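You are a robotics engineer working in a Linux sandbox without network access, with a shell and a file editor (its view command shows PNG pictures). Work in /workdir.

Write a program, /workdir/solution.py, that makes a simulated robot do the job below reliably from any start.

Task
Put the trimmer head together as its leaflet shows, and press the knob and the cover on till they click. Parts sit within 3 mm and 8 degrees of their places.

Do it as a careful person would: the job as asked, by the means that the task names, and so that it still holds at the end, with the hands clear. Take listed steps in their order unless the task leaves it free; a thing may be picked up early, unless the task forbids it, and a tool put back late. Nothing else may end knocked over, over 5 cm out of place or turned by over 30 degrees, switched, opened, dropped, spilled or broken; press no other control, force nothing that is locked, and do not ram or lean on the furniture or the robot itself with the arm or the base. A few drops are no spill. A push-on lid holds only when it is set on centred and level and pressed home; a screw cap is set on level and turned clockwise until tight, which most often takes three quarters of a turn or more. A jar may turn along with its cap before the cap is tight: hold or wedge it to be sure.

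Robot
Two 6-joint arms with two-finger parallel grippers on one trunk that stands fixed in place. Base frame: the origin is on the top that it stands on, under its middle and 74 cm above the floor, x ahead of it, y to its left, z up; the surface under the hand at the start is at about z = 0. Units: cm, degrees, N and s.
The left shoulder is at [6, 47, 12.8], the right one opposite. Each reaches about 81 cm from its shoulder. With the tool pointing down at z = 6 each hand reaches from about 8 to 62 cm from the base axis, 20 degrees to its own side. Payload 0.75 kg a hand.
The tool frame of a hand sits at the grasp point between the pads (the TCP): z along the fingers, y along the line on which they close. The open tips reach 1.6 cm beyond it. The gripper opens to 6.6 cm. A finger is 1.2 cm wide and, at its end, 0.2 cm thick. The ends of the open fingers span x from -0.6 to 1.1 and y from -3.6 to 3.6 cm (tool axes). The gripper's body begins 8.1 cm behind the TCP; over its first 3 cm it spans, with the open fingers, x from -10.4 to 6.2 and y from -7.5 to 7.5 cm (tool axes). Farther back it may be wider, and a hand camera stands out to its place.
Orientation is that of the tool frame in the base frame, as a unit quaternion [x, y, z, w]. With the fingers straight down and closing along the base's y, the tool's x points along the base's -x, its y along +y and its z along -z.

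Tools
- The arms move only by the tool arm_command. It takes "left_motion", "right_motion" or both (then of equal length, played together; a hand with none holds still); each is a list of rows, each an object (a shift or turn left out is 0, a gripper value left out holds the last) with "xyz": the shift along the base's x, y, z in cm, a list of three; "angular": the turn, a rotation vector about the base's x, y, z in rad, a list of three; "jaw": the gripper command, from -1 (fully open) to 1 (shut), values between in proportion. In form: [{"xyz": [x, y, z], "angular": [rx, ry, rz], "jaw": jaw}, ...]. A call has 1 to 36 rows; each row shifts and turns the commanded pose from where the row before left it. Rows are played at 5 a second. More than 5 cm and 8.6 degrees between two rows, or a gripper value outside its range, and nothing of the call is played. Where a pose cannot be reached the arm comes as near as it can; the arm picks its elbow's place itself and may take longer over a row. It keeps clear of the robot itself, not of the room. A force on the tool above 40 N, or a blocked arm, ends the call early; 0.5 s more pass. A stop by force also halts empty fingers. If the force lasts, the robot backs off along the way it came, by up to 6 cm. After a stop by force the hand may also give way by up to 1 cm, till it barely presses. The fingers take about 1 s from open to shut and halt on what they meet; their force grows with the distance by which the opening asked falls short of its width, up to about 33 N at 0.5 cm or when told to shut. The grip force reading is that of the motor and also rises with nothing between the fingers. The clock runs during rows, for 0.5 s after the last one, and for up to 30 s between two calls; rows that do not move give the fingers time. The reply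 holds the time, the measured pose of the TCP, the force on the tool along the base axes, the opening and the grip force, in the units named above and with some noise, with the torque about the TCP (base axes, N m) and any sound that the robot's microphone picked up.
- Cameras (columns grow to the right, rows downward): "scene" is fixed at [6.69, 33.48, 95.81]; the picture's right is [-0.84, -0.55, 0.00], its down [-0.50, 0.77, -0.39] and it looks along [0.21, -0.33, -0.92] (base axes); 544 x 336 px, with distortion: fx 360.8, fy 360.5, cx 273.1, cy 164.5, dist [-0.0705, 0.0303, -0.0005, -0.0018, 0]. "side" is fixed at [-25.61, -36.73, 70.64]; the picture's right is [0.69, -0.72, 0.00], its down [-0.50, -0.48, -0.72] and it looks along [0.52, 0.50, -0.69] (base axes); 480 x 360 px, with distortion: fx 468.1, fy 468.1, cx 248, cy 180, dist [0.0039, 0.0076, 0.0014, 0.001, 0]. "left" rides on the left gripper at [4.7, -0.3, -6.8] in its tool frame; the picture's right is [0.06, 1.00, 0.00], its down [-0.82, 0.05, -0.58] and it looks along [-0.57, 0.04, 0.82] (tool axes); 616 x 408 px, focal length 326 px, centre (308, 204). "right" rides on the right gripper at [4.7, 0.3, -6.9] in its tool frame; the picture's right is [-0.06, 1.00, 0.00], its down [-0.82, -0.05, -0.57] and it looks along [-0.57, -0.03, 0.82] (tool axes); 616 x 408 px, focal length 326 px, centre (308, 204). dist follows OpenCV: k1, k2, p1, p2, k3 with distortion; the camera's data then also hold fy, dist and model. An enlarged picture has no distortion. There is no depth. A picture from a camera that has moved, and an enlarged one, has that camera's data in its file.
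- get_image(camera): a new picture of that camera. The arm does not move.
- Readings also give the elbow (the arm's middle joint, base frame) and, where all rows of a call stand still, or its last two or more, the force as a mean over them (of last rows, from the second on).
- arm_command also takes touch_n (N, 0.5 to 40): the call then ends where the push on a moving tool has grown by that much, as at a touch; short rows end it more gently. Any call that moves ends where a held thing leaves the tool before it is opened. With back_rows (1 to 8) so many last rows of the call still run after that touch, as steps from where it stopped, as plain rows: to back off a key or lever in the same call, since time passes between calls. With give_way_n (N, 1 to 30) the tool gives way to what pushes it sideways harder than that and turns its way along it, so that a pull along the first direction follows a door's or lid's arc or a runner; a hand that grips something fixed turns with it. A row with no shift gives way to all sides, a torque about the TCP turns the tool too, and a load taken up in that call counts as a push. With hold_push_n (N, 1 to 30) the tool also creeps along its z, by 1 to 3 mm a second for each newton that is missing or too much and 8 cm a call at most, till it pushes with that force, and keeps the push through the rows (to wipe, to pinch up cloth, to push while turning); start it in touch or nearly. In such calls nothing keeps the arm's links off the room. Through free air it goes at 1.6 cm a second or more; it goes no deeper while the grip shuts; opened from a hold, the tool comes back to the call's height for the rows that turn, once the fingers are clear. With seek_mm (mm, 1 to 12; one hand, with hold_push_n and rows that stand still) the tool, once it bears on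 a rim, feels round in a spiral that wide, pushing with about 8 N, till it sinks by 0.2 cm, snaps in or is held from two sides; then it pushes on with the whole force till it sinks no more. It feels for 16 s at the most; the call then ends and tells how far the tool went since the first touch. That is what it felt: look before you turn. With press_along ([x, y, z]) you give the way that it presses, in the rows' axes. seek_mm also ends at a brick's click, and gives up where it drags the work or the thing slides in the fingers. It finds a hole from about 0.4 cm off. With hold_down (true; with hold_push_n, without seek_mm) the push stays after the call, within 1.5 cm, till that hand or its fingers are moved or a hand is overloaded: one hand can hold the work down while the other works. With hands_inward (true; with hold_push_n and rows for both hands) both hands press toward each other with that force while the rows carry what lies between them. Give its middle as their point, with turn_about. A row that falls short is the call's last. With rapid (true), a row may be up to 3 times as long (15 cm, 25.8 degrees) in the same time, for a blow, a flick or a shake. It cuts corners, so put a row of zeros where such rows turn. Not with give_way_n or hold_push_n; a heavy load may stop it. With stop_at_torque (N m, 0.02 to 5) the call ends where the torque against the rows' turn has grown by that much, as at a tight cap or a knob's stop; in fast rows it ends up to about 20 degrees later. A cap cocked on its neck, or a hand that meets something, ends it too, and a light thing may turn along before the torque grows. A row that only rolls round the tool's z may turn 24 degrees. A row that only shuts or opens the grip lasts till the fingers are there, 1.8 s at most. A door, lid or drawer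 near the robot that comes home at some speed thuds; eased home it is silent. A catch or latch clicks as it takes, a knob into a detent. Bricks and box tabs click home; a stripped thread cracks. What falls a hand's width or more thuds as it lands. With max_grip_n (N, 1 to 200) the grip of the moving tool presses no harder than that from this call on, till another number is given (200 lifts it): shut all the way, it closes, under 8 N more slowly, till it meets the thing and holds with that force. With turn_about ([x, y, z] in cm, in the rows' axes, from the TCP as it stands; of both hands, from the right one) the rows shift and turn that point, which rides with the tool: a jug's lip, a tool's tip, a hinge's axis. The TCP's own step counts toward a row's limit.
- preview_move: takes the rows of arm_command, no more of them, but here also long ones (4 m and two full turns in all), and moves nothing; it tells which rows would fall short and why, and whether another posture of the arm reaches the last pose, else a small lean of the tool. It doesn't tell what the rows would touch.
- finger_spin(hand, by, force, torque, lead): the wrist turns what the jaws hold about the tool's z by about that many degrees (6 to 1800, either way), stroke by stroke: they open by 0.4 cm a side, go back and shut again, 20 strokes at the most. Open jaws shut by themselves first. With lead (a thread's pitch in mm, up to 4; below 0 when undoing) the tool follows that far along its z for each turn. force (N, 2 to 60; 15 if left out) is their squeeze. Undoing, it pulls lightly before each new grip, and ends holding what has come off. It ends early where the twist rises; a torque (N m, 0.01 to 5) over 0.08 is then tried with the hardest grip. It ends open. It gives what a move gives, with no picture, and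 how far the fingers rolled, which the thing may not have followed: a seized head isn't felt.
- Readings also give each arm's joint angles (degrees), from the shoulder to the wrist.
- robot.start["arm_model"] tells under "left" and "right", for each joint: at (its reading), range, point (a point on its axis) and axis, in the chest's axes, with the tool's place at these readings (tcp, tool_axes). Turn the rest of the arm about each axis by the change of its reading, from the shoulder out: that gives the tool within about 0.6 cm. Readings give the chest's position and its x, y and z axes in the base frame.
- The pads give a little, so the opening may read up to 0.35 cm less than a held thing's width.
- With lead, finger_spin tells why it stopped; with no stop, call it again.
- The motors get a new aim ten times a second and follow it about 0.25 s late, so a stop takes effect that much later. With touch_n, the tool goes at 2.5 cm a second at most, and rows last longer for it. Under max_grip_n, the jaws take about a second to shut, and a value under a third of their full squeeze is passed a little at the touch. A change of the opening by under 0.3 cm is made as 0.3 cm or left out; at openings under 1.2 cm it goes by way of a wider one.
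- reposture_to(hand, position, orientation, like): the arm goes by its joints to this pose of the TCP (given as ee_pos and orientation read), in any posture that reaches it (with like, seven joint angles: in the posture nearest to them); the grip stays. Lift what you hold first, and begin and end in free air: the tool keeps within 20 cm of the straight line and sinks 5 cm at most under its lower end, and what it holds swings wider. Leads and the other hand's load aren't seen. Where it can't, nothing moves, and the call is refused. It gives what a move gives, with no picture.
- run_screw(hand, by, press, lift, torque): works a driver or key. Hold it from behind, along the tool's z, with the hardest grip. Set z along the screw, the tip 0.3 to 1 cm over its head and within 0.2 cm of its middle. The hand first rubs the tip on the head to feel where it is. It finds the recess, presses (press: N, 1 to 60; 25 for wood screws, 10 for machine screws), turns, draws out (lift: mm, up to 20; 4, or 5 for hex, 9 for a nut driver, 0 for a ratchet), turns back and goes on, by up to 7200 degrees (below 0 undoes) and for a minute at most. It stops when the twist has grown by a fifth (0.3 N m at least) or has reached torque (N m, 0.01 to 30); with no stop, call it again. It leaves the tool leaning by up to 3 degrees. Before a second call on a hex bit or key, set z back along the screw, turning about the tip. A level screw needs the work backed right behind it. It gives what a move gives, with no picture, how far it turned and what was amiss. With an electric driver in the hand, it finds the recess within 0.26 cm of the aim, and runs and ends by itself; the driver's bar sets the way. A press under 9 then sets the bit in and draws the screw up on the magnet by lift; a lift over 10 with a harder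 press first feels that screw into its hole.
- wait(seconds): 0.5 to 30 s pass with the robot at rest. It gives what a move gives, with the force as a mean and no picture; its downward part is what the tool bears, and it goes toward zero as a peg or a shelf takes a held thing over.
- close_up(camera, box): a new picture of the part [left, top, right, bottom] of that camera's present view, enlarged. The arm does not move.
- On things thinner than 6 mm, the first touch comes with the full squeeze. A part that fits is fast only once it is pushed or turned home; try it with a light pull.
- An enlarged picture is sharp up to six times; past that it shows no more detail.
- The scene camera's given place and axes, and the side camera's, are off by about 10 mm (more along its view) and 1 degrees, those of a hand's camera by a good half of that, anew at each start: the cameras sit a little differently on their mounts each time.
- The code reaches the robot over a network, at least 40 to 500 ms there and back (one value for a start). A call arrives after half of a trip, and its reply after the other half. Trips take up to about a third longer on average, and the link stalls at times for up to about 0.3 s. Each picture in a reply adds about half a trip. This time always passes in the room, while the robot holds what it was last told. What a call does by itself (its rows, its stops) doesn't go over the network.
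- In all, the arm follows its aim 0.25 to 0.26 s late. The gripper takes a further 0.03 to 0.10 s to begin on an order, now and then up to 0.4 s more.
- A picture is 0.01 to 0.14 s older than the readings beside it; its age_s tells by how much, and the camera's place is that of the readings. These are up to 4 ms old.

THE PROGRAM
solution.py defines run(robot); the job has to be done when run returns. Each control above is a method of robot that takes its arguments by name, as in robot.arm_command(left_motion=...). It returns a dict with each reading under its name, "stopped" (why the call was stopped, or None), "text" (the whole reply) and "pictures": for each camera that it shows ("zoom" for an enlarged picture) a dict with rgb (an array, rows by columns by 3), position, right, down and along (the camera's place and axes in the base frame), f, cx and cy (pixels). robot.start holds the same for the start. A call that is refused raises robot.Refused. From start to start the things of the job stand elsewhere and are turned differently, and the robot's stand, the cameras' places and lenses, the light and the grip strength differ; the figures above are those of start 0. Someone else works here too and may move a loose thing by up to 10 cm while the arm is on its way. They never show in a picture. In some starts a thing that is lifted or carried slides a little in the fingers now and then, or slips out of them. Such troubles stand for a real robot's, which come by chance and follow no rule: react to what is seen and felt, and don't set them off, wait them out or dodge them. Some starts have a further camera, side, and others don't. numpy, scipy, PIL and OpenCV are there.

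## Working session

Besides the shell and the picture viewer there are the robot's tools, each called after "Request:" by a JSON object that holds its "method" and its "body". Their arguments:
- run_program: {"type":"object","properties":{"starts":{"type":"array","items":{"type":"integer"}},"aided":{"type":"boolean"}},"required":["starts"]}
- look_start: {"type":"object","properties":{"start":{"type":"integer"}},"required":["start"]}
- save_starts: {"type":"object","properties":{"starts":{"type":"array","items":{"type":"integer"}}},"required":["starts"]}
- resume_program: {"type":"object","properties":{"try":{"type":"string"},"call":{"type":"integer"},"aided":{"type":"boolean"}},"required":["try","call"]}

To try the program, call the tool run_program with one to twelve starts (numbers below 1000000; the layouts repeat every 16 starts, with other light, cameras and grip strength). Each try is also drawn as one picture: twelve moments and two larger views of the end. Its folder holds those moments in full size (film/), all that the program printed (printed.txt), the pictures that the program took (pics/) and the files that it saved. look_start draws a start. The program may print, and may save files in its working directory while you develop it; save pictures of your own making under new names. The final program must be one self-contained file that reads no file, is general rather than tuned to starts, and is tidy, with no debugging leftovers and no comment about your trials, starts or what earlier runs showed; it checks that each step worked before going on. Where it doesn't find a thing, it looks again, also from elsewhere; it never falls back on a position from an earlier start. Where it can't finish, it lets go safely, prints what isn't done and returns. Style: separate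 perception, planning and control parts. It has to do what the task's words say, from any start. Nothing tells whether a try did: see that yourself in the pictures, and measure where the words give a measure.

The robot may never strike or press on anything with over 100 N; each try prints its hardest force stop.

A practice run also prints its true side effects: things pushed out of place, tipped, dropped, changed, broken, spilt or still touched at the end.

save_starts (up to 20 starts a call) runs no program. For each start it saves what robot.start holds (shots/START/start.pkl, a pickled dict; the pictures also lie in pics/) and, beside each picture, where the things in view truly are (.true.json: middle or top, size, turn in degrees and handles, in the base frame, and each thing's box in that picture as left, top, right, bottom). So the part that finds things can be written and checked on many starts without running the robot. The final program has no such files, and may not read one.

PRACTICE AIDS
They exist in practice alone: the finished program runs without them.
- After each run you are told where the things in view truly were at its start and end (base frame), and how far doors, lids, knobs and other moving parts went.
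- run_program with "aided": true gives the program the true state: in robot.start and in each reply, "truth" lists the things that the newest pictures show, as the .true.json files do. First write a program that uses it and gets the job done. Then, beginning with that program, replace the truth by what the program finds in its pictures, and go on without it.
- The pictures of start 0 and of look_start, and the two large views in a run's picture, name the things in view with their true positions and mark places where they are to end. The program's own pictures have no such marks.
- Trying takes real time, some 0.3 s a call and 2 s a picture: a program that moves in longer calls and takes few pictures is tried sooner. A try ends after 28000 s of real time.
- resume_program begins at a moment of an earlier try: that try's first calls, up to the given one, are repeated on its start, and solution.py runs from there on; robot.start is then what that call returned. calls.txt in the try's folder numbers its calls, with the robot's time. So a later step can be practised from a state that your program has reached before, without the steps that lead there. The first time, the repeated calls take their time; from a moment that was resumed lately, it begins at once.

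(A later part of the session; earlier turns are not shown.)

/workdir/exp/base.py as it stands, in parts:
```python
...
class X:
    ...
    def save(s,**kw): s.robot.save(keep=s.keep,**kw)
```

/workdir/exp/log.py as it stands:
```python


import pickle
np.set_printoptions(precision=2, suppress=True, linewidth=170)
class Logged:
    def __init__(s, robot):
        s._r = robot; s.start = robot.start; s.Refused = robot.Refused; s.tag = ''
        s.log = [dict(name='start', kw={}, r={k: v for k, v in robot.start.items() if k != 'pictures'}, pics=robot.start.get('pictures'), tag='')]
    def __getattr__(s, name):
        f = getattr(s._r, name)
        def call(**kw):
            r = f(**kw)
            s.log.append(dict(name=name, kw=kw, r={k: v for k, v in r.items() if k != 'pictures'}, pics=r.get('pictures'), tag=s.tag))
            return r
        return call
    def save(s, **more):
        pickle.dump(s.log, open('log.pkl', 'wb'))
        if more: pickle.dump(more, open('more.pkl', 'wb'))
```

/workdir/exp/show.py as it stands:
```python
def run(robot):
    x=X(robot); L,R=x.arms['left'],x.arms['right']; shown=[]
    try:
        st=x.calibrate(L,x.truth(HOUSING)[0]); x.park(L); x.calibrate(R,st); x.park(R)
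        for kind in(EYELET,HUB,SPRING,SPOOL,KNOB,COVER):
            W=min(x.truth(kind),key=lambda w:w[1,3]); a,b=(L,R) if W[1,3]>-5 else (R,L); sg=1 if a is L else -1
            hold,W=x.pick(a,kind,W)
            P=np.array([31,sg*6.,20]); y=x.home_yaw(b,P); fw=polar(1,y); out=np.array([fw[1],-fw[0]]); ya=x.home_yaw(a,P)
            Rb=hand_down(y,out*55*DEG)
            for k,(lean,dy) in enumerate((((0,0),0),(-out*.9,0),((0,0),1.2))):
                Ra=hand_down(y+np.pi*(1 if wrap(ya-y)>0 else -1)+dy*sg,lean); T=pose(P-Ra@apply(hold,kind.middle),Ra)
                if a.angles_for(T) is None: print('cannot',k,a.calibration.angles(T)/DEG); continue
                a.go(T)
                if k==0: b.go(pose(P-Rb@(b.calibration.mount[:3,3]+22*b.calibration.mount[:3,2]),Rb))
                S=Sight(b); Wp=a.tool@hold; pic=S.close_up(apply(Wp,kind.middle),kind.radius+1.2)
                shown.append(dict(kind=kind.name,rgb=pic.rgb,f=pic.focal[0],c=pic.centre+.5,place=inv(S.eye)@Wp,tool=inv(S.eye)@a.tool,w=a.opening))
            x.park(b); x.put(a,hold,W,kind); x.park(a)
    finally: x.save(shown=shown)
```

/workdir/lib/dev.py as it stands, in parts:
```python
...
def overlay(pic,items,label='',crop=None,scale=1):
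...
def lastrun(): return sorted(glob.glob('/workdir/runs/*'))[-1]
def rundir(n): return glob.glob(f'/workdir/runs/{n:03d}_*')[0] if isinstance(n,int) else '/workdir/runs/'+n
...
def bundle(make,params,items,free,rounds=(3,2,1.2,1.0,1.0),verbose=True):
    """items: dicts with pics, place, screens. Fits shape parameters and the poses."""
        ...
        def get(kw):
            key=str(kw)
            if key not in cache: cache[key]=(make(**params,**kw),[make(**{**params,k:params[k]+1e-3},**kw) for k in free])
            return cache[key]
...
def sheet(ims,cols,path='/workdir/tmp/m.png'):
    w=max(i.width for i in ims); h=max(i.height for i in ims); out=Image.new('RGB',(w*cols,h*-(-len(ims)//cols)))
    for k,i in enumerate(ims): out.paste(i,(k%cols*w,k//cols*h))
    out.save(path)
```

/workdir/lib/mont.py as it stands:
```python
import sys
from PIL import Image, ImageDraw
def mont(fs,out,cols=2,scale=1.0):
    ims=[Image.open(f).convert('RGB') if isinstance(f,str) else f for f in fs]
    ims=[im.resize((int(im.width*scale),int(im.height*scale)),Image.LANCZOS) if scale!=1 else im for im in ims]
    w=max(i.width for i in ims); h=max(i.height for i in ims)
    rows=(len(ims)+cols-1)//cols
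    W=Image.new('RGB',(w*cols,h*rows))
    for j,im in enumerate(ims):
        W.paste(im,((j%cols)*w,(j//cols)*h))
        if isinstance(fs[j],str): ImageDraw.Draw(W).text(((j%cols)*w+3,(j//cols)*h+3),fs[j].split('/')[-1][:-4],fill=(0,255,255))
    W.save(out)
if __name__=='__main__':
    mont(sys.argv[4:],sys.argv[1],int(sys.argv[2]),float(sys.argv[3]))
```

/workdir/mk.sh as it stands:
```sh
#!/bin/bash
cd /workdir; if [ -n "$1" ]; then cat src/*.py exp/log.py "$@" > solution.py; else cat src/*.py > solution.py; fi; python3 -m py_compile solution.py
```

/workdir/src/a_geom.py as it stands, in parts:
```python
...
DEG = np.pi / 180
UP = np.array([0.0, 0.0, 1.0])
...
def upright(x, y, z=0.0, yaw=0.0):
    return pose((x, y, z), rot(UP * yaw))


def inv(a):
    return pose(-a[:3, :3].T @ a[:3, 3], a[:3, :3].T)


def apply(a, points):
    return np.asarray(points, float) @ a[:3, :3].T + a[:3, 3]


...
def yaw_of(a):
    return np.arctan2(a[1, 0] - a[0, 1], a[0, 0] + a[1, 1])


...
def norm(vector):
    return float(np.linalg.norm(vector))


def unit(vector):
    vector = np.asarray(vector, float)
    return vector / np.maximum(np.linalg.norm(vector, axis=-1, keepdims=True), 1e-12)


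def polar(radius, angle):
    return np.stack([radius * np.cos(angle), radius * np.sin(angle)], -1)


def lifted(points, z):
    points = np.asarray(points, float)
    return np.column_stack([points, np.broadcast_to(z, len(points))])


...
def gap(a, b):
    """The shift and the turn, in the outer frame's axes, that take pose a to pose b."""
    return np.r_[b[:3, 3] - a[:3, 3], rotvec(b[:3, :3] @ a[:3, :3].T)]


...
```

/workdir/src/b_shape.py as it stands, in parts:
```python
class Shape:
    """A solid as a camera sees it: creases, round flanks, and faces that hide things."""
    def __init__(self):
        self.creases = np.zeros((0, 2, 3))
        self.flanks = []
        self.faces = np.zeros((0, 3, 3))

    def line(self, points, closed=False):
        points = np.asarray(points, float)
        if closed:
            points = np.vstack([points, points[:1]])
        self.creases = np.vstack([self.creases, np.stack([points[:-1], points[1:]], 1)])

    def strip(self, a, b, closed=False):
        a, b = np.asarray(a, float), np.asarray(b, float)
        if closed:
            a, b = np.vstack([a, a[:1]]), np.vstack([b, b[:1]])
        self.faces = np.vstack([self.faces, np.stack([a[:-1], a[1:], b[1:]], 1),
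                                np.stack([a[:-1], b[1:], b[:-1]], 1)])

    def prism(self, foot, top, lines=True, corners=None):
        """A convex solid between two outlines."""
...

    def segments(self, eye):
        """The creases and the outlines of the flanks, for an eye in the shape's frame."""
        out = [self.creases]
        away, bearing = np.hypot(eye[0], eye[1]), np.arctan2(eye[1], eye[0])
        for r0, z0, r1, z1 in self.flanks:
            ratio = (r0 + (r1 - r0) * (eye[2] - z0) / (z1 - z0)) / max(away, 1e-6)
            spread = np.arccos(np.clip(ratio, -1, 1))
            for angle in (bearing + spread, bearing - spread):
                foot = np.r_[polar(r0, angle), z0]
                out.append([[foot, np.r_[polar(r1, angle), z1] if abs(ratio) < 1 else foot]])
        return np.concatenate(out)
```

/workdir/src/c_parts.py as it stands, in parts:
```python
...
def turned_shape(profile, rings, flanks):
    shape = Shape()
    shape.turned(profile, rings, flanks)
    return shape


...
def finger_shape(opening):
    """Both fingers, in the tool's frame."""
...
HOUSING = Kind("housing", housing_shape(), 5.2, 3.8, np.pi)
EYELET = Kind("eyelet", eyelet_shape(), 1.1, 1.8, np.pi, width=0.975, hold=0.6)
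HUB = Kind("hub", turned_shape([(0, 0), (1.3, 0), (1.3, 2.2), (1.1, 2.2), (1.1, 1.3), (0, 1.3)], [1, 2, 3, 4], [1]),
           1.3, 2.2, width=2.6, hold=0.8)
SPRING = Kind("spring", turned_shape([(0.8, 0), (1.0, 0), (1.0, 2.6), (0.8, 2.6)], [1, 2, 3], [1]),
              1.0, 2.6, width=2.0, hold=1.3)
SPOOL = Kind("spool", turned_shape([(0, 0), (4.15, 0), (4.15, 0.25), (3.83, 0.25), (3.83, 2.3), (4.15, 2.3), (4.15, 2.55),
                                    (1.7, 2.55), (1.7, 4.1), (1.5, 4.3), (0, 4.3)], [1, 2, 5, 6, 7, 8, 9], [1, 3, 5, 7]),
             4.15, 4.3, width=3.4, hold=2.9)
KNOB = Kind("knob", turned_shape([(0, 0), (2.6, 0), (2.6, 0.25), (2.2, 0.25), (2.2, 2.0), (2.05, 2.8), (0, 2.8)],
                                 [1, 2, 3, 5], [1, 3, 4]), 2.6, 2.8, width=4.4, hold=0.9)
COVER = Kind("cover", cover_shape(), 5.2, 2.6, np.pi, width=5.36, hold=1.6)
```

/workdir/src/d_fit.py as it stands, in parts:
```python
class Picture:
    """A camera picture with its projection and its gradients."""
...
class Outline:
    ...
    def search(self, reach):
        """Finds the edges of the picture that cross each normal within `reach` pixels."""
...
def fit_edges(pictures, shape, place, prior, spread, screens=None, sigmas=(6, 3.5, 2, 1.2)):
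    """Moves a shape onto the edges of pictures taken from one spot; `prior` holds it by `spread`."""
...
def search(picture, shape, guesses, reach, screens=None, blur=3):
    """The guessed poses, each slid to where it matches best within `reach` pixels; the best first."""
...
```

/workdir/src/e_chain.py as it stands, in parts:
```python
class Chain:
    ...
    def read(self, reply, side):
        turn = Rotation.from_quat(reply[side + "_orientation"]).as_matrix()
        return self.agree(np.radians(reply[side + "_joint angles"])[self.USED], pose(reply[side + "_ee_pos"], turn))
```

```bash
cd /workdir && head -12 runs/014_start8/printed.txt; cat >> lib/dev.py <<'EOF'
KINDS={k.name:k for k in(HOUSING,EYELET,HUB,SPRING,SPOOL,KNOB,COVER)}
def aspic(rgb,f,c): return Picture(dict(rgb=rgb,f=f,cx=c[0],cy=c[1],position=np.zeros(3),right=[1,0,0],down=[0,1,0],along=[0,0,1]))
def more(run=None): return pickle.load(open((lastrun() if run is None else rundir(run))+'/more.pkl','rb'))
def kept(K,cols=3,path='/workdir/tmp/m.png',scale=1.0,marks=True):
    ims=[overlay(Picture(k['pic']),[(KINDS[k['kind']].shape,k['place'],k['screens'])] if marks else [],f"{k['tag']} {k['kind']} {k['share']:.2f}") for k in K]
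    sheet([i.resize((int(i.width*scale),int(i.height*scale)),Image.LANCZOS) for i in ims],cols,path)
EOF
python3 - <<'EOF'
exec(open('/workdir/lib/dev.py').read())
m=more(); sheet([Image.fromarray(s['rgb'][::-1,::-1] if 0 else s['rgb']) for s in m['shown'] if s['kind']!='hub'],3)
K=m['keep']; kept([K[i] for i in(0,2,4,5,10,14,15,19,20,24,25,29)],path='tmp/m2.png')
EOF
```

```text
left cal 0.83 [ 1.62  0.24 -0.08  0.04 -0.09 -0.04]
left cal 0.83 [-0.01  0.    0.01  0.   -0.   -0.  ]
left cal 0.82 [-0.08 -0.11  0.02  0.    0.   -0.  ]
left cal 0.83 [ 0.02 -0.01  0.02 -0.   -0.    0.  ]
left cal 0.82 [-0.02  0.   -0.   -0.    0.   -0.  ]
left [ 0.   -0.21 -0.09  5.89  0.94 -0.03]
right cal 0.82 [ 1.36  1.1   0.05 -0.    0.02  0.1 ]
right cal 0.83 [ 0.04  0.08  0.05  0.   -0.    0.  ]
right cal 0.85 [-0.17  0.01 -0.01 -0.    0.    0.  ]
right cal 0.82 [ 0.01 -0.01  0.   -0.    0.    0.  ]
right cal 0.81 [-0.02 -0.03  0.02 -0.    0.    0.  ]
right [ 0.18  0.18  0.09 -0.35 -1.05  3.37]
```

View /workdir/tmp/m.png

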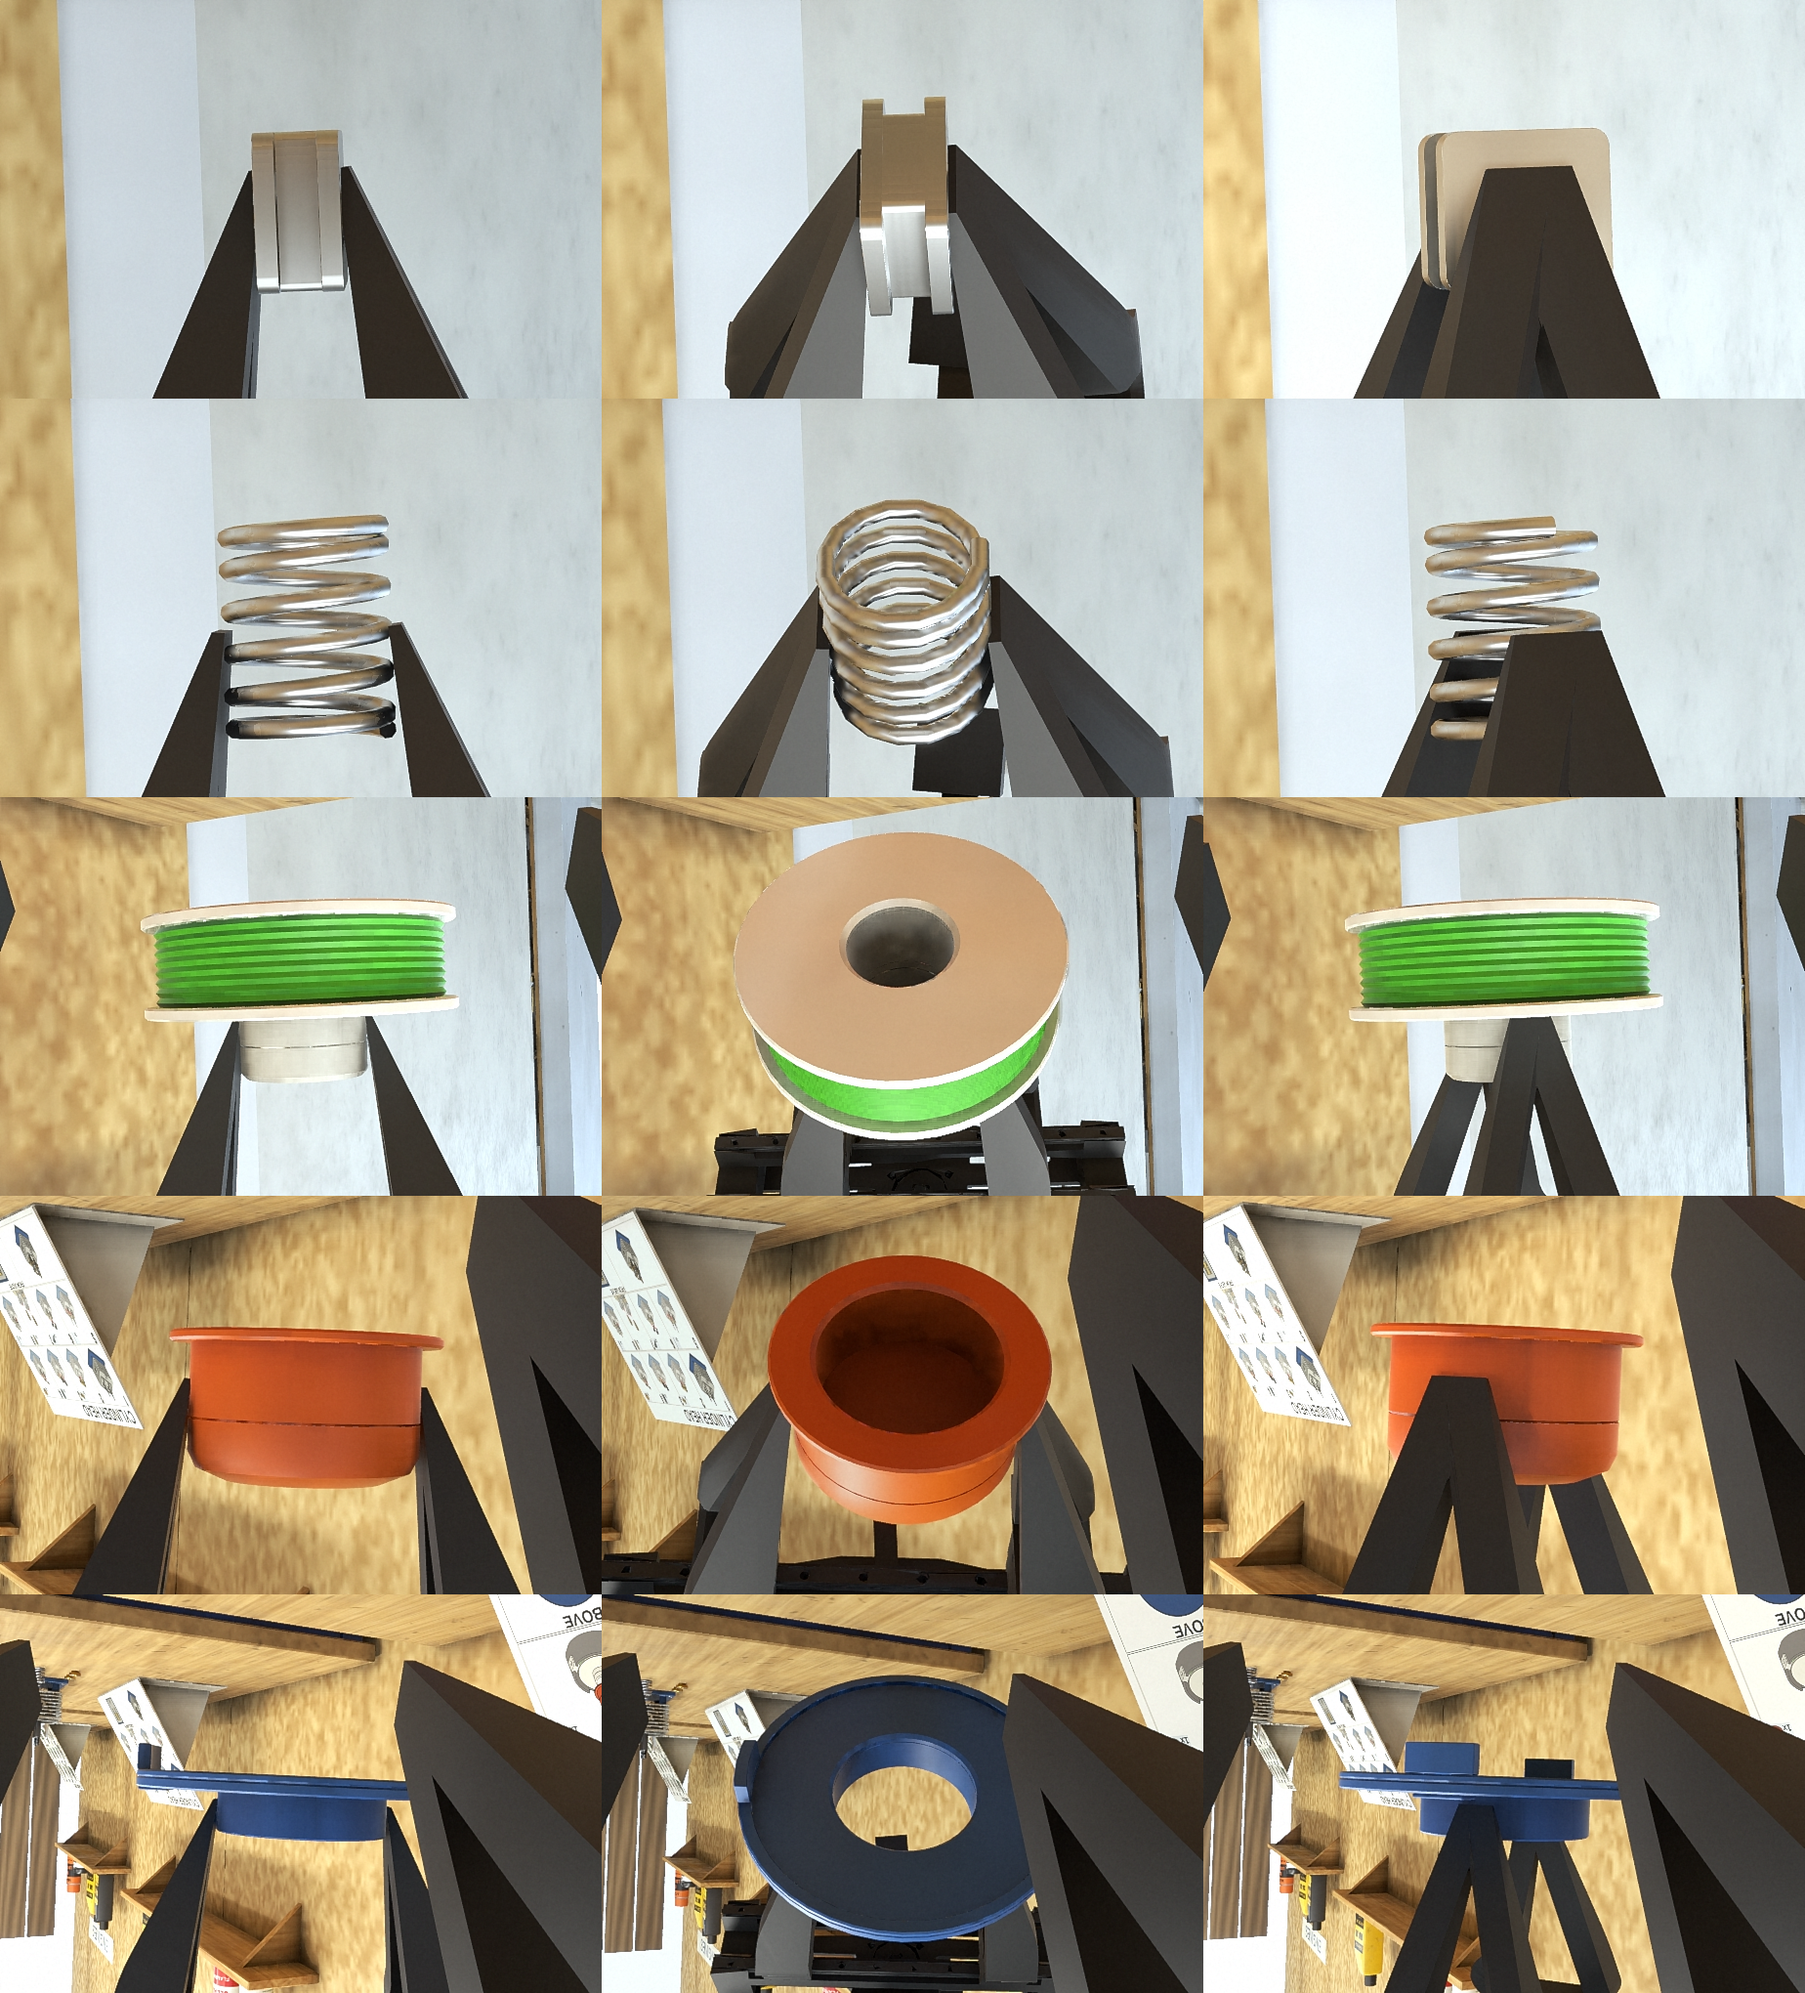

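View /workdir/tmp/m2.png

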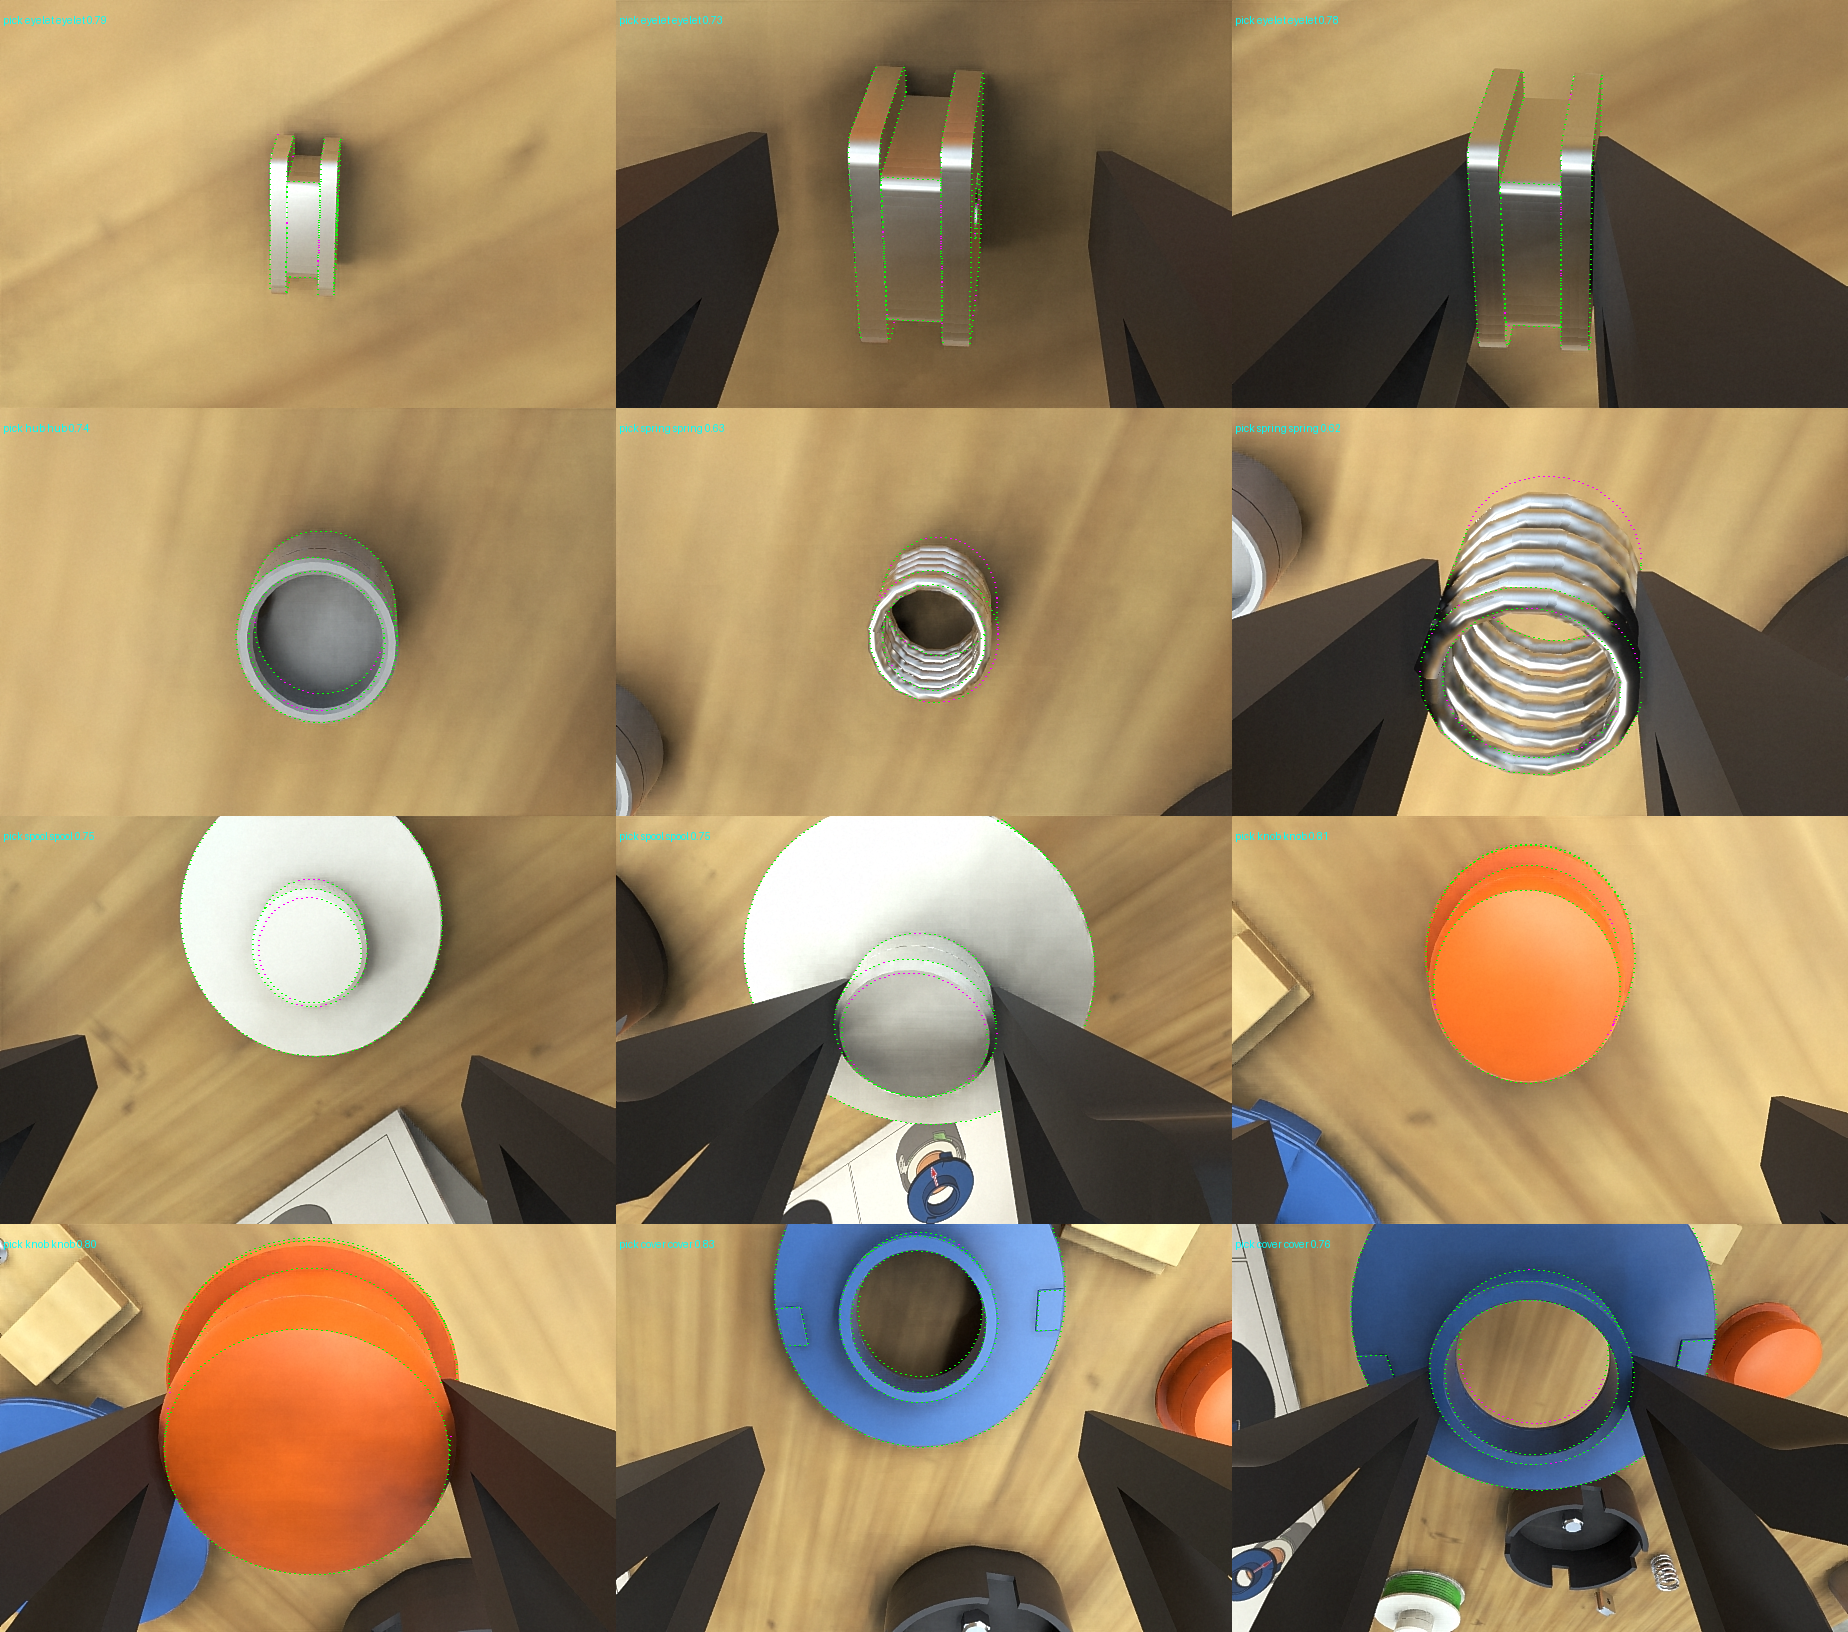

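```bash
cd /workdir && sed -i 's/for kind in(EYELET,HUB,SPRING,SPOOL,KNOB,COVER):/for kind in(HUB,HUB,EYELET,SPRING):/' exp/show.py && sed -i 's/(-out\*.9,0),((0,0),1.2))/(-out*1.1,0),(out*.5,0))/' exp/show.py && ./mk.sh exp/base.py exp/show.py
```

```text
(no output)
```

Request:
{"method": "run_program", "body": {"starts": [0], "aided": true}}

```text
start 0: the program crashed; ended at 339 s after 161 calls; force stops 0; side effects: th spring is still touched; picture: runs/015_start0/film.png
truly, at the start (base frame, cm): trimmer head housing middle [32.8, -1.7, 1.9], turned -78.0 degrees; line eyelet middle [39.1, 20.3, 0.9], turned 9.0 degrees; line eyelet middle [16.6, 15.1, 0.9], turned -136.0 degrees; drive hub middle [23.3, 3.3, 1.1], turned 161.0 degrees; bump spring middle [29.5, 9.1, 1.3], turned 8.0 degrees; wound spool middle [21.3, 29.7, 2.2], turned -94.0 degrees; bump knob middle [43.9, -10.6, 1.4], turned -23.0 degrees; spool cover middle [15.0, -13.4, 1.3], turned -38.0 degrees; trimmer head leaflet middle [61.4, -5.8, 13.3], turned -98.0 degrees
truly, at the end (base frame, cm): trimmer head housing middle [32.8, -1.7, 1.9], turned -78.0 degrees; line eyelet middle [39.1, 20.3, 0.9], turned 9.0 degrees; line eyelet middle [16.7, 15.1, 0.9], turned -136.0 degrees; drive hub middle [23.5, 3.3, 1.1], turned 161.0 degrees; bump spring middle [31.3, 6.2, 19.9], turned -37.0 degrees; wound spool middle [21.3, 29.7, 2.2], turned -94.0 degrees; bump knob middle [43.9, -10.6, 1.4], turned -23.0 degrees; spool cover middle [15.0, -13.4, 1.3], turned -38.0 degrees; trimmer head leaflet middle [61.4, -5.8, 13.3], turned -98.0 degrees
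 [ 0.1  -0.02  0.02 -0.   -0.   -0.  ]
right cal 0.84 [-0.16  0.12  0.05 -0.    0.   -0.  ]
right cal 0.82 [ 0.01 -0.01 -0.01  0.   -0.    0.  ]
right cal 0.84 [-0.03 -0.01 -0.   -0.    0.    0.  ]
right [ 0.57 -0.07 -0.05 -0.19 -0.89 -1.72]
  see hub 0.69 288 [-0.32  0.17 -0.08] [ 0.1  -0.38  0.  ]
  see hub 0.61 433 [ 0.01  0.   -0.02] [ 0.33 -0.51  0.  ]
  down miss [ 0.09 -0.12  0.18]
  see hub 0.57 464 [0.01 0.03 0.05] [ 0.16 -0.22  0.  ]
  width 2.52 12.4 [0.04 0.11 0.19]
  see hub 0.56 458 [-0.04 -0.02 -0.01] [-0.07 -0.11 -0.  ]
  hold [0.41 0.04 2.27]
  see hub 0.56 458 [-0.01 -0.02 -0.02] [-0.09  0.04 -0.  ]
cannot 2 [ 68.58  47.3   24.54 -26.79 123.64 -60.89]
  see hub 0.71 289 [-0.27  0.18 -0.08] [ 0.14 -0.4  -0.  ]
  see hub 0.61 434 [ 0.01  0.01 -0.03] [ 0.29 -0.49  0.  ]
  down miss [-0.05 -0.04 -0.08]
  see hub 0.57 463 [ 0.02 -0.01  0.03] [ 0.05 -0.25 -0.  ]
  width 2.52 13.0 [ 0.02 -0.13  0.03]
  see hub 0.56 458 [ 0.05  0.03 -0.02] [ 0.02 -0.14 -0.  ]
  hold [0.2  0.02 2.46]
  see hub 0.57 456 [ 0.01 -0.    0.02] [-0.06 -0.01 -0.  ]
cannot 2 [ 68.51  47.68  23.27 -27.1  124.4  -61.46]
  see eyelet 0.69 206 [-0.37  0.15 -0.01] [-0.02  0.02  0.57]
  see eyelet 0.79 326 [-0.02  0.02 -0.01] [ 0.03 -0.07  0.01]
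  down miss [ 0.02  0.28 -0.05]
  see eyelet 0.75 357 [ 0.01  0.   -0.  ] [-0.01 -0.14  0.06]
  width 0.88 15.1 [-0.1   0.09  0.09]
  see eyelet 0.76 358 [ 0.04 -0.   -0.01] [ 0.03  0.02 -0.51]
  hold [0.44 0.02 2.13]
  see eyelet 0.74 355 [0.02 0.   0.01] [ 0.06 -0.03  0.1 ]
cannot 2 [ 68.63  47.64  23.82 -26.9  124.   -61.05]
  see spring 0.59 222 [-0.31  0.21 -0.07] [-0.25  0.01  0.  ]
  see spring 0.64 332 [ 0.03 -0.04 -0.18] [-0.17 -0.08  0.  ]
  down miss [-0.11 -0.02 -0.07]
  see spring 0.66 357 [-0.02  0.01 -0.07] [0.19 0.02 0.  ]
  width 1.92 12.7 [-0.04  0.08 -0.11]
  see spring 0.66 339 [ 0.06  0.   -0.01] [ 0.13 -0.15  0.  ]
  hold [0.4  0.07 3.35]
  see spring 0.65 334 [ 0.04 -0.03 -0.02] [-0.11 -0.02 -0.  ]
Traceback (most recent call last):
  File "solution.py", line 883, in run
    if a.angles_for(T) is None: print('cannot',k,a.calibration.angles(T)/DEG); continue
                                                 ~~~~~~~~~~~~~~~~~~~~~~~^~~~
TypeError: unsupported operand type(s) for /: 'NoneType' and 'float'
```

```bash
cd /workdir && python3 - <<'EOF'
exec(open('/workdir/lib/dev.py').read())
m=more(); sheet([Image.fromarray(s['rgb']) for s in m['shown'] if s['kind']=='hub'],3)
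EOF
```

```text
(no output)
```

View /workdir/tmp/m.png

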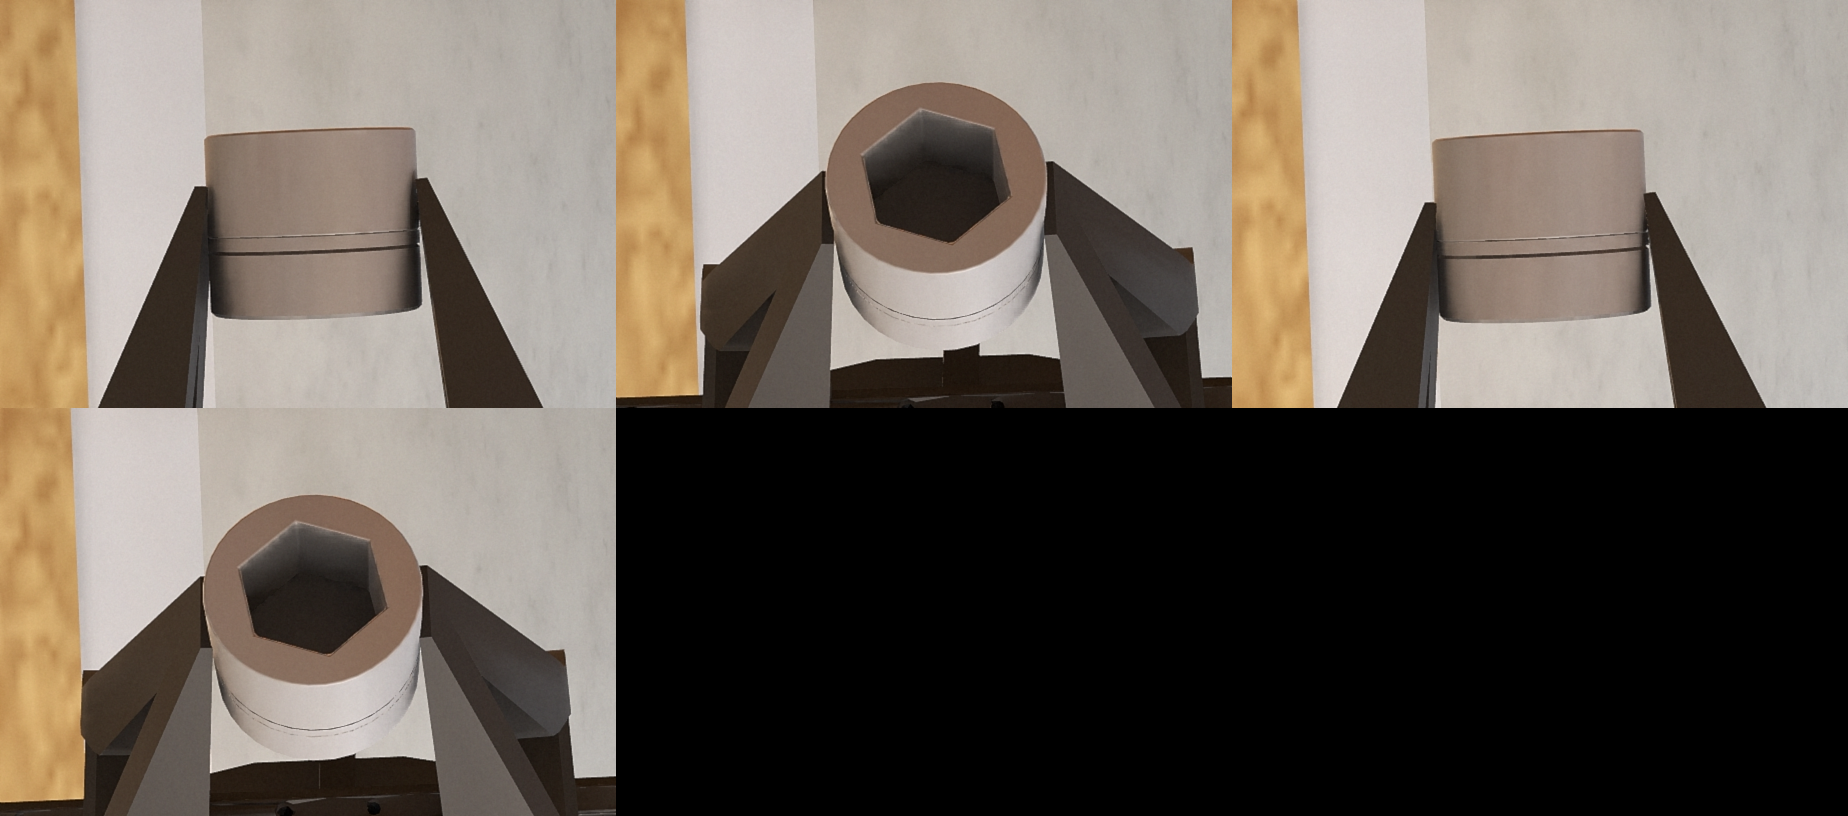

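```bash
cd /workdir && python3 - <<'EOF'
s=open('src/b_shape.py').read()
s=s.replace("self.flanks = []\n","self.flanks, self.wires = [], []\n")
s=s.replace('''    def segments(self, eye):
        """The creases and the outlines of the flanks, for an eye in the shape's frame."""
        out = [self.creases]
''','''    def wire(self, points, radius):
        """A round wire that runs about level."""
        self.wires.append((points, radius))
        across = unit(np.cross(np.gradient(points, axis=0), UP))
        lines = [points + 0.9 * radius * way for way in (across, UP, -across, -UP, across)]
        for a, b in zip(lines, lines[1:]):
            self.strip(a, b)

    def segments(self, eye):
        """The creases and the outlines of the round faces, for an eye in the shape's frame."""
        out = [self.creases]
        for points, radius in self.wires:
            across = radius * unit(np.cross(np.gradient(points, axis=0), points - eye))
            out += [np.stack([line[:-1], line[1:]], 1) for line in (points + across, points - across)]
''')
open('src/b_shape.py','w').write(s)
EOF
cat > tmp/r1.py <<'EOF'
exec(open('/workdir/lib/dev.py').read())
def items(kind,shown=True):
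    out=[]
    for run in(14,15):
        m=more(run)
        for k in m['keep']:
            if k['kind']==kind and k['share']>0.5:
                W=k['eye']@k['place']; z=W[2,3]
                if z<1: pr=inv(k['eye'])@upright(*W[:2,3],0,yaw_of(W)); out.append(dict(pics=[Picture(k['pic'])],place=pr,prior=pr,spread=[1,1,.02,.002,.002,.3 if kind in('eyelet','cover','spring') else .001],screens=k['screens']))
        for s in m['shown'] if shown else []:
            if s['kind']==kind:
                p=aspic(s['rgb'],s['f'],s['c']); scr=apply(s['tool'],finger_shape(s['w']).faces); pl=s['place']
                out.append(dict(pics=[p],place=pl,prior=pl,spread=[.12,.12,.12,.02,.02,.1 if kind in('eyelet','cover','spring') else .001],screens=scr,shown=True))
    return out
def go(kind,make,P,free=None,shown=True,yaws=(0,)):
    its=items(kind,shown); S=make(**P)
    for it in its:
        c=search(it['pics'][0],S,[it['prior']@upright(0,0,0,y) for y in yaws],25,it['screens'])[:4]
        fs=[]
        for _,pl in c:
            pr=min((it['prior']@upright(0,0,0,y) for y in yaws),key=lambda g:norm(gap(g,pl)[3:])); fs.append((fit_edges(it['pics'],S,pl,pr,it['spread'],it['screens'],(4,2.5,1.5)),pr))
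        f,pr=max(fs,key=lambda f:f[0].share); it['place']=f.place; it['prior']=pr
    P=bundle(make,P,its,free or list(P),rounds=(2.5,2,1.5,1.2,1,1)); S=make(**P)
    sel=[i for i in its if not i.get('shown')][:3]+[i for i in its if i.get('shown')][:3]
    return [overlay(i['pics'][0],[(S,i['place'],i['screens'])],f"{i['share']:.2f}") for i in sel]
def hub(R,H,ri,rc,cz,fz): return turned_shape([(0,0),(R,0),(R,H),(rc,H),(ri,cz),(ri,fz),(0,fz)],[1,2,3,4,5],[1])
def knob(R,fz,r,cz,rt,H,rb): return turned_shape([(0,1.7),(rb,1.7),(rb,0),(R,0),(R,fz),(r,fz),(r,cz),(rt,H),(0,H)],[2,3,4,5,6,7],[3,5,6])
def spool(R,z1,rl,z2,z3,r,cz,rt,H,rb,rb2,zb): return turned_shape([(0,3),(rb2,3),(rb2,zb),(rb,0),(R,0),(R,z1),(rl,z1),(rl,z2),(R,z2),(R,z3),(r,z3),(r,cz),(rt,H),(0,H)],[2,3,4,5,8,9,10,11,12],[4,8,10])
def cover(R,z0,z1,ro,ri,H,zi,pw,p0,p1,pz,tw,t0,t1,tz):
    s=turned_shape([(ri,zi),(R-.3,zi),(R-.3,z0),(R,z0),(R,z1),(ro,z1),(ro,H),(ri,H),(ri,zi)],[0,3,4,5,6,7],[3,5])
    for side in(1,-1):
        s.line(lifted(np.array([(pw,p1),(pw,p0),(-pw,p0),(-pw,p1)])*side,pz))
        a=np.linspace(-1,1,5)*tw/5.2+np.pi/2; o=np.vstack([polar(t1,a),polar(t0,a[::-1])])*side; s.prism(lifted(o,0),lifted(o,tz),lines=False); s.line(lifted(o,0),closed=True)
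        for k in(0,4,5,9): s.line([[*o[k],0],[*o[k],tz]])
    return s
def spring(R,w,z0,z1,t1,hand=1):
    t=np.arange(73)/12; s=Shape(); s.wire(lifted(polar(R,hand*t*2*np.pi),np.interp(t,[0,t1,6-t1,6],[z0,z1,2.6-z1,2.6-z0])),w); return s
if __name__=='__main__':
    ims=[]
    ims+=go('hub',hub,dict(R=1.3,H=2.2,ri=1.05,rc=1.14,cz=2.1,fz=1.45))
    ims+=go('knob',knob,dict(R=2.6,fz=.15,r=2.2,cz=2.45,rt=2.03,H=2.8,rb=1.8))
    sheet(ims,3); ims=[]
    ims+=go('spool',spool,dict(R=4.15,z1=.25,rl=3.8,z2=2.35,z3=2.58,r=1.7,cz=4.1,rt=1.55,H=4.3,rb=1.5,rb2=1.35,zb=.15))
    ims+=go('cover',cover,dict(R=5.2,z0=.9,z1=1.3,ro=2.68,ri=2.28,H=2.6,zi=1.1,pw=.66,p0=4.23,p1=5.1,pz=1.41,tw=1.0,t0=4.85,t1=5.25,tz=.9))
    sheet(ims,3,'tmp/m2.png')
    for hand in(1,-1):
        ims=go('spring',spring,dict(R=.89,w=.11,z0=.11,z1=.22,t1=.78,hand=hand),free=['R','w','z0','z1','t1'],yaws=np.arange(12)*30*DEG); sheet(ims,3,f'tmp/m3_{hand}.png')
EOF
python3 tmp/r1.py
```

```text
R=1.302(1)  H=2.164(2)  ri=1.054(1)  rc=1.139(1)  cz=2.110(2)  fz=1.413(3)
shares [0.8  0.25 0.2  0.22 0.76 0.76 0.75 0.71 0.76 0.76 0.76 0.72 0.87 0.84 0.87 0.85]
R=2.607(2)  fz=0.185(1)  r=2.203(2)  cz=2.302(3)  rt=2.046(2)  H=2.620(3)  rb=1.864(2)
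shares [0.78 0.76 0.77 0.75 0.64 0.82 0.76]
R=4.155(3)  z1=0.339(2)  rl=3.800(182)  z2=2.295(3)  z3=2.621(3)  r=1.700(2)  cz=4.185(5)  rt=1.551(2)  H=4.344(6)  rb=1.509(3)  rb2=1.364(3)  zb=0.161(5)
shares [0.78 0.77 0.82 0.84 0.83 0.86 0.84]
R=5.197(4)  z0=0.790(5)  z1=1.273(5)  ro=2.699(3)  ri=2.305(2)  H=2.565(5)  zi=1.101(7)  pw=0.669(4)  p0=4.270(5)  p1=5.099(182)  pz=1.318(6)  tw=1.002(5)  t0=4.842(7)  t1=5.198(8)  tz=0.903(182)
shares [0.85 0.84 0.83 0.84 0.72 0.73 0.81]
R=0.896(1)  w=0.101(0)  z0=0.122(1)  z1=0.305(2)  t1=0.917(3)
shares [0.75 0.74 0.73 0.71 0.81 0.81 0.79 0.68 0.67 0.7  0.69 0.73 0.79]
R=0.893(1)  w=0.100(0)  z0=0.136(2)  z1=0.295(2)  t1=0.908(3)
shares [0.75 0.76 0.71 0.71 0.66 0.74 0.62 0.69 0.7  0.69 0.66 0.61 0.76]
```

```bash
cd /workdir && python3 - <<'EOF'
from PIL import Image
a=Image.open('tmp/m.png'); b=Image.open('tmp/m2.png'); c=Image.open('tmp/m3_1.png')
o=Image.new('RGB',(1848,408*4)); o.paste(a.crop((0,408*3,1848,408*4)),(0,0)); o.paste(b.crop((0,408*3,1848,408*4)),(0,408)); o.paste(c,(0,816)); o.save('tmp/m4.png')
EOF
```

```text
(no output)
```

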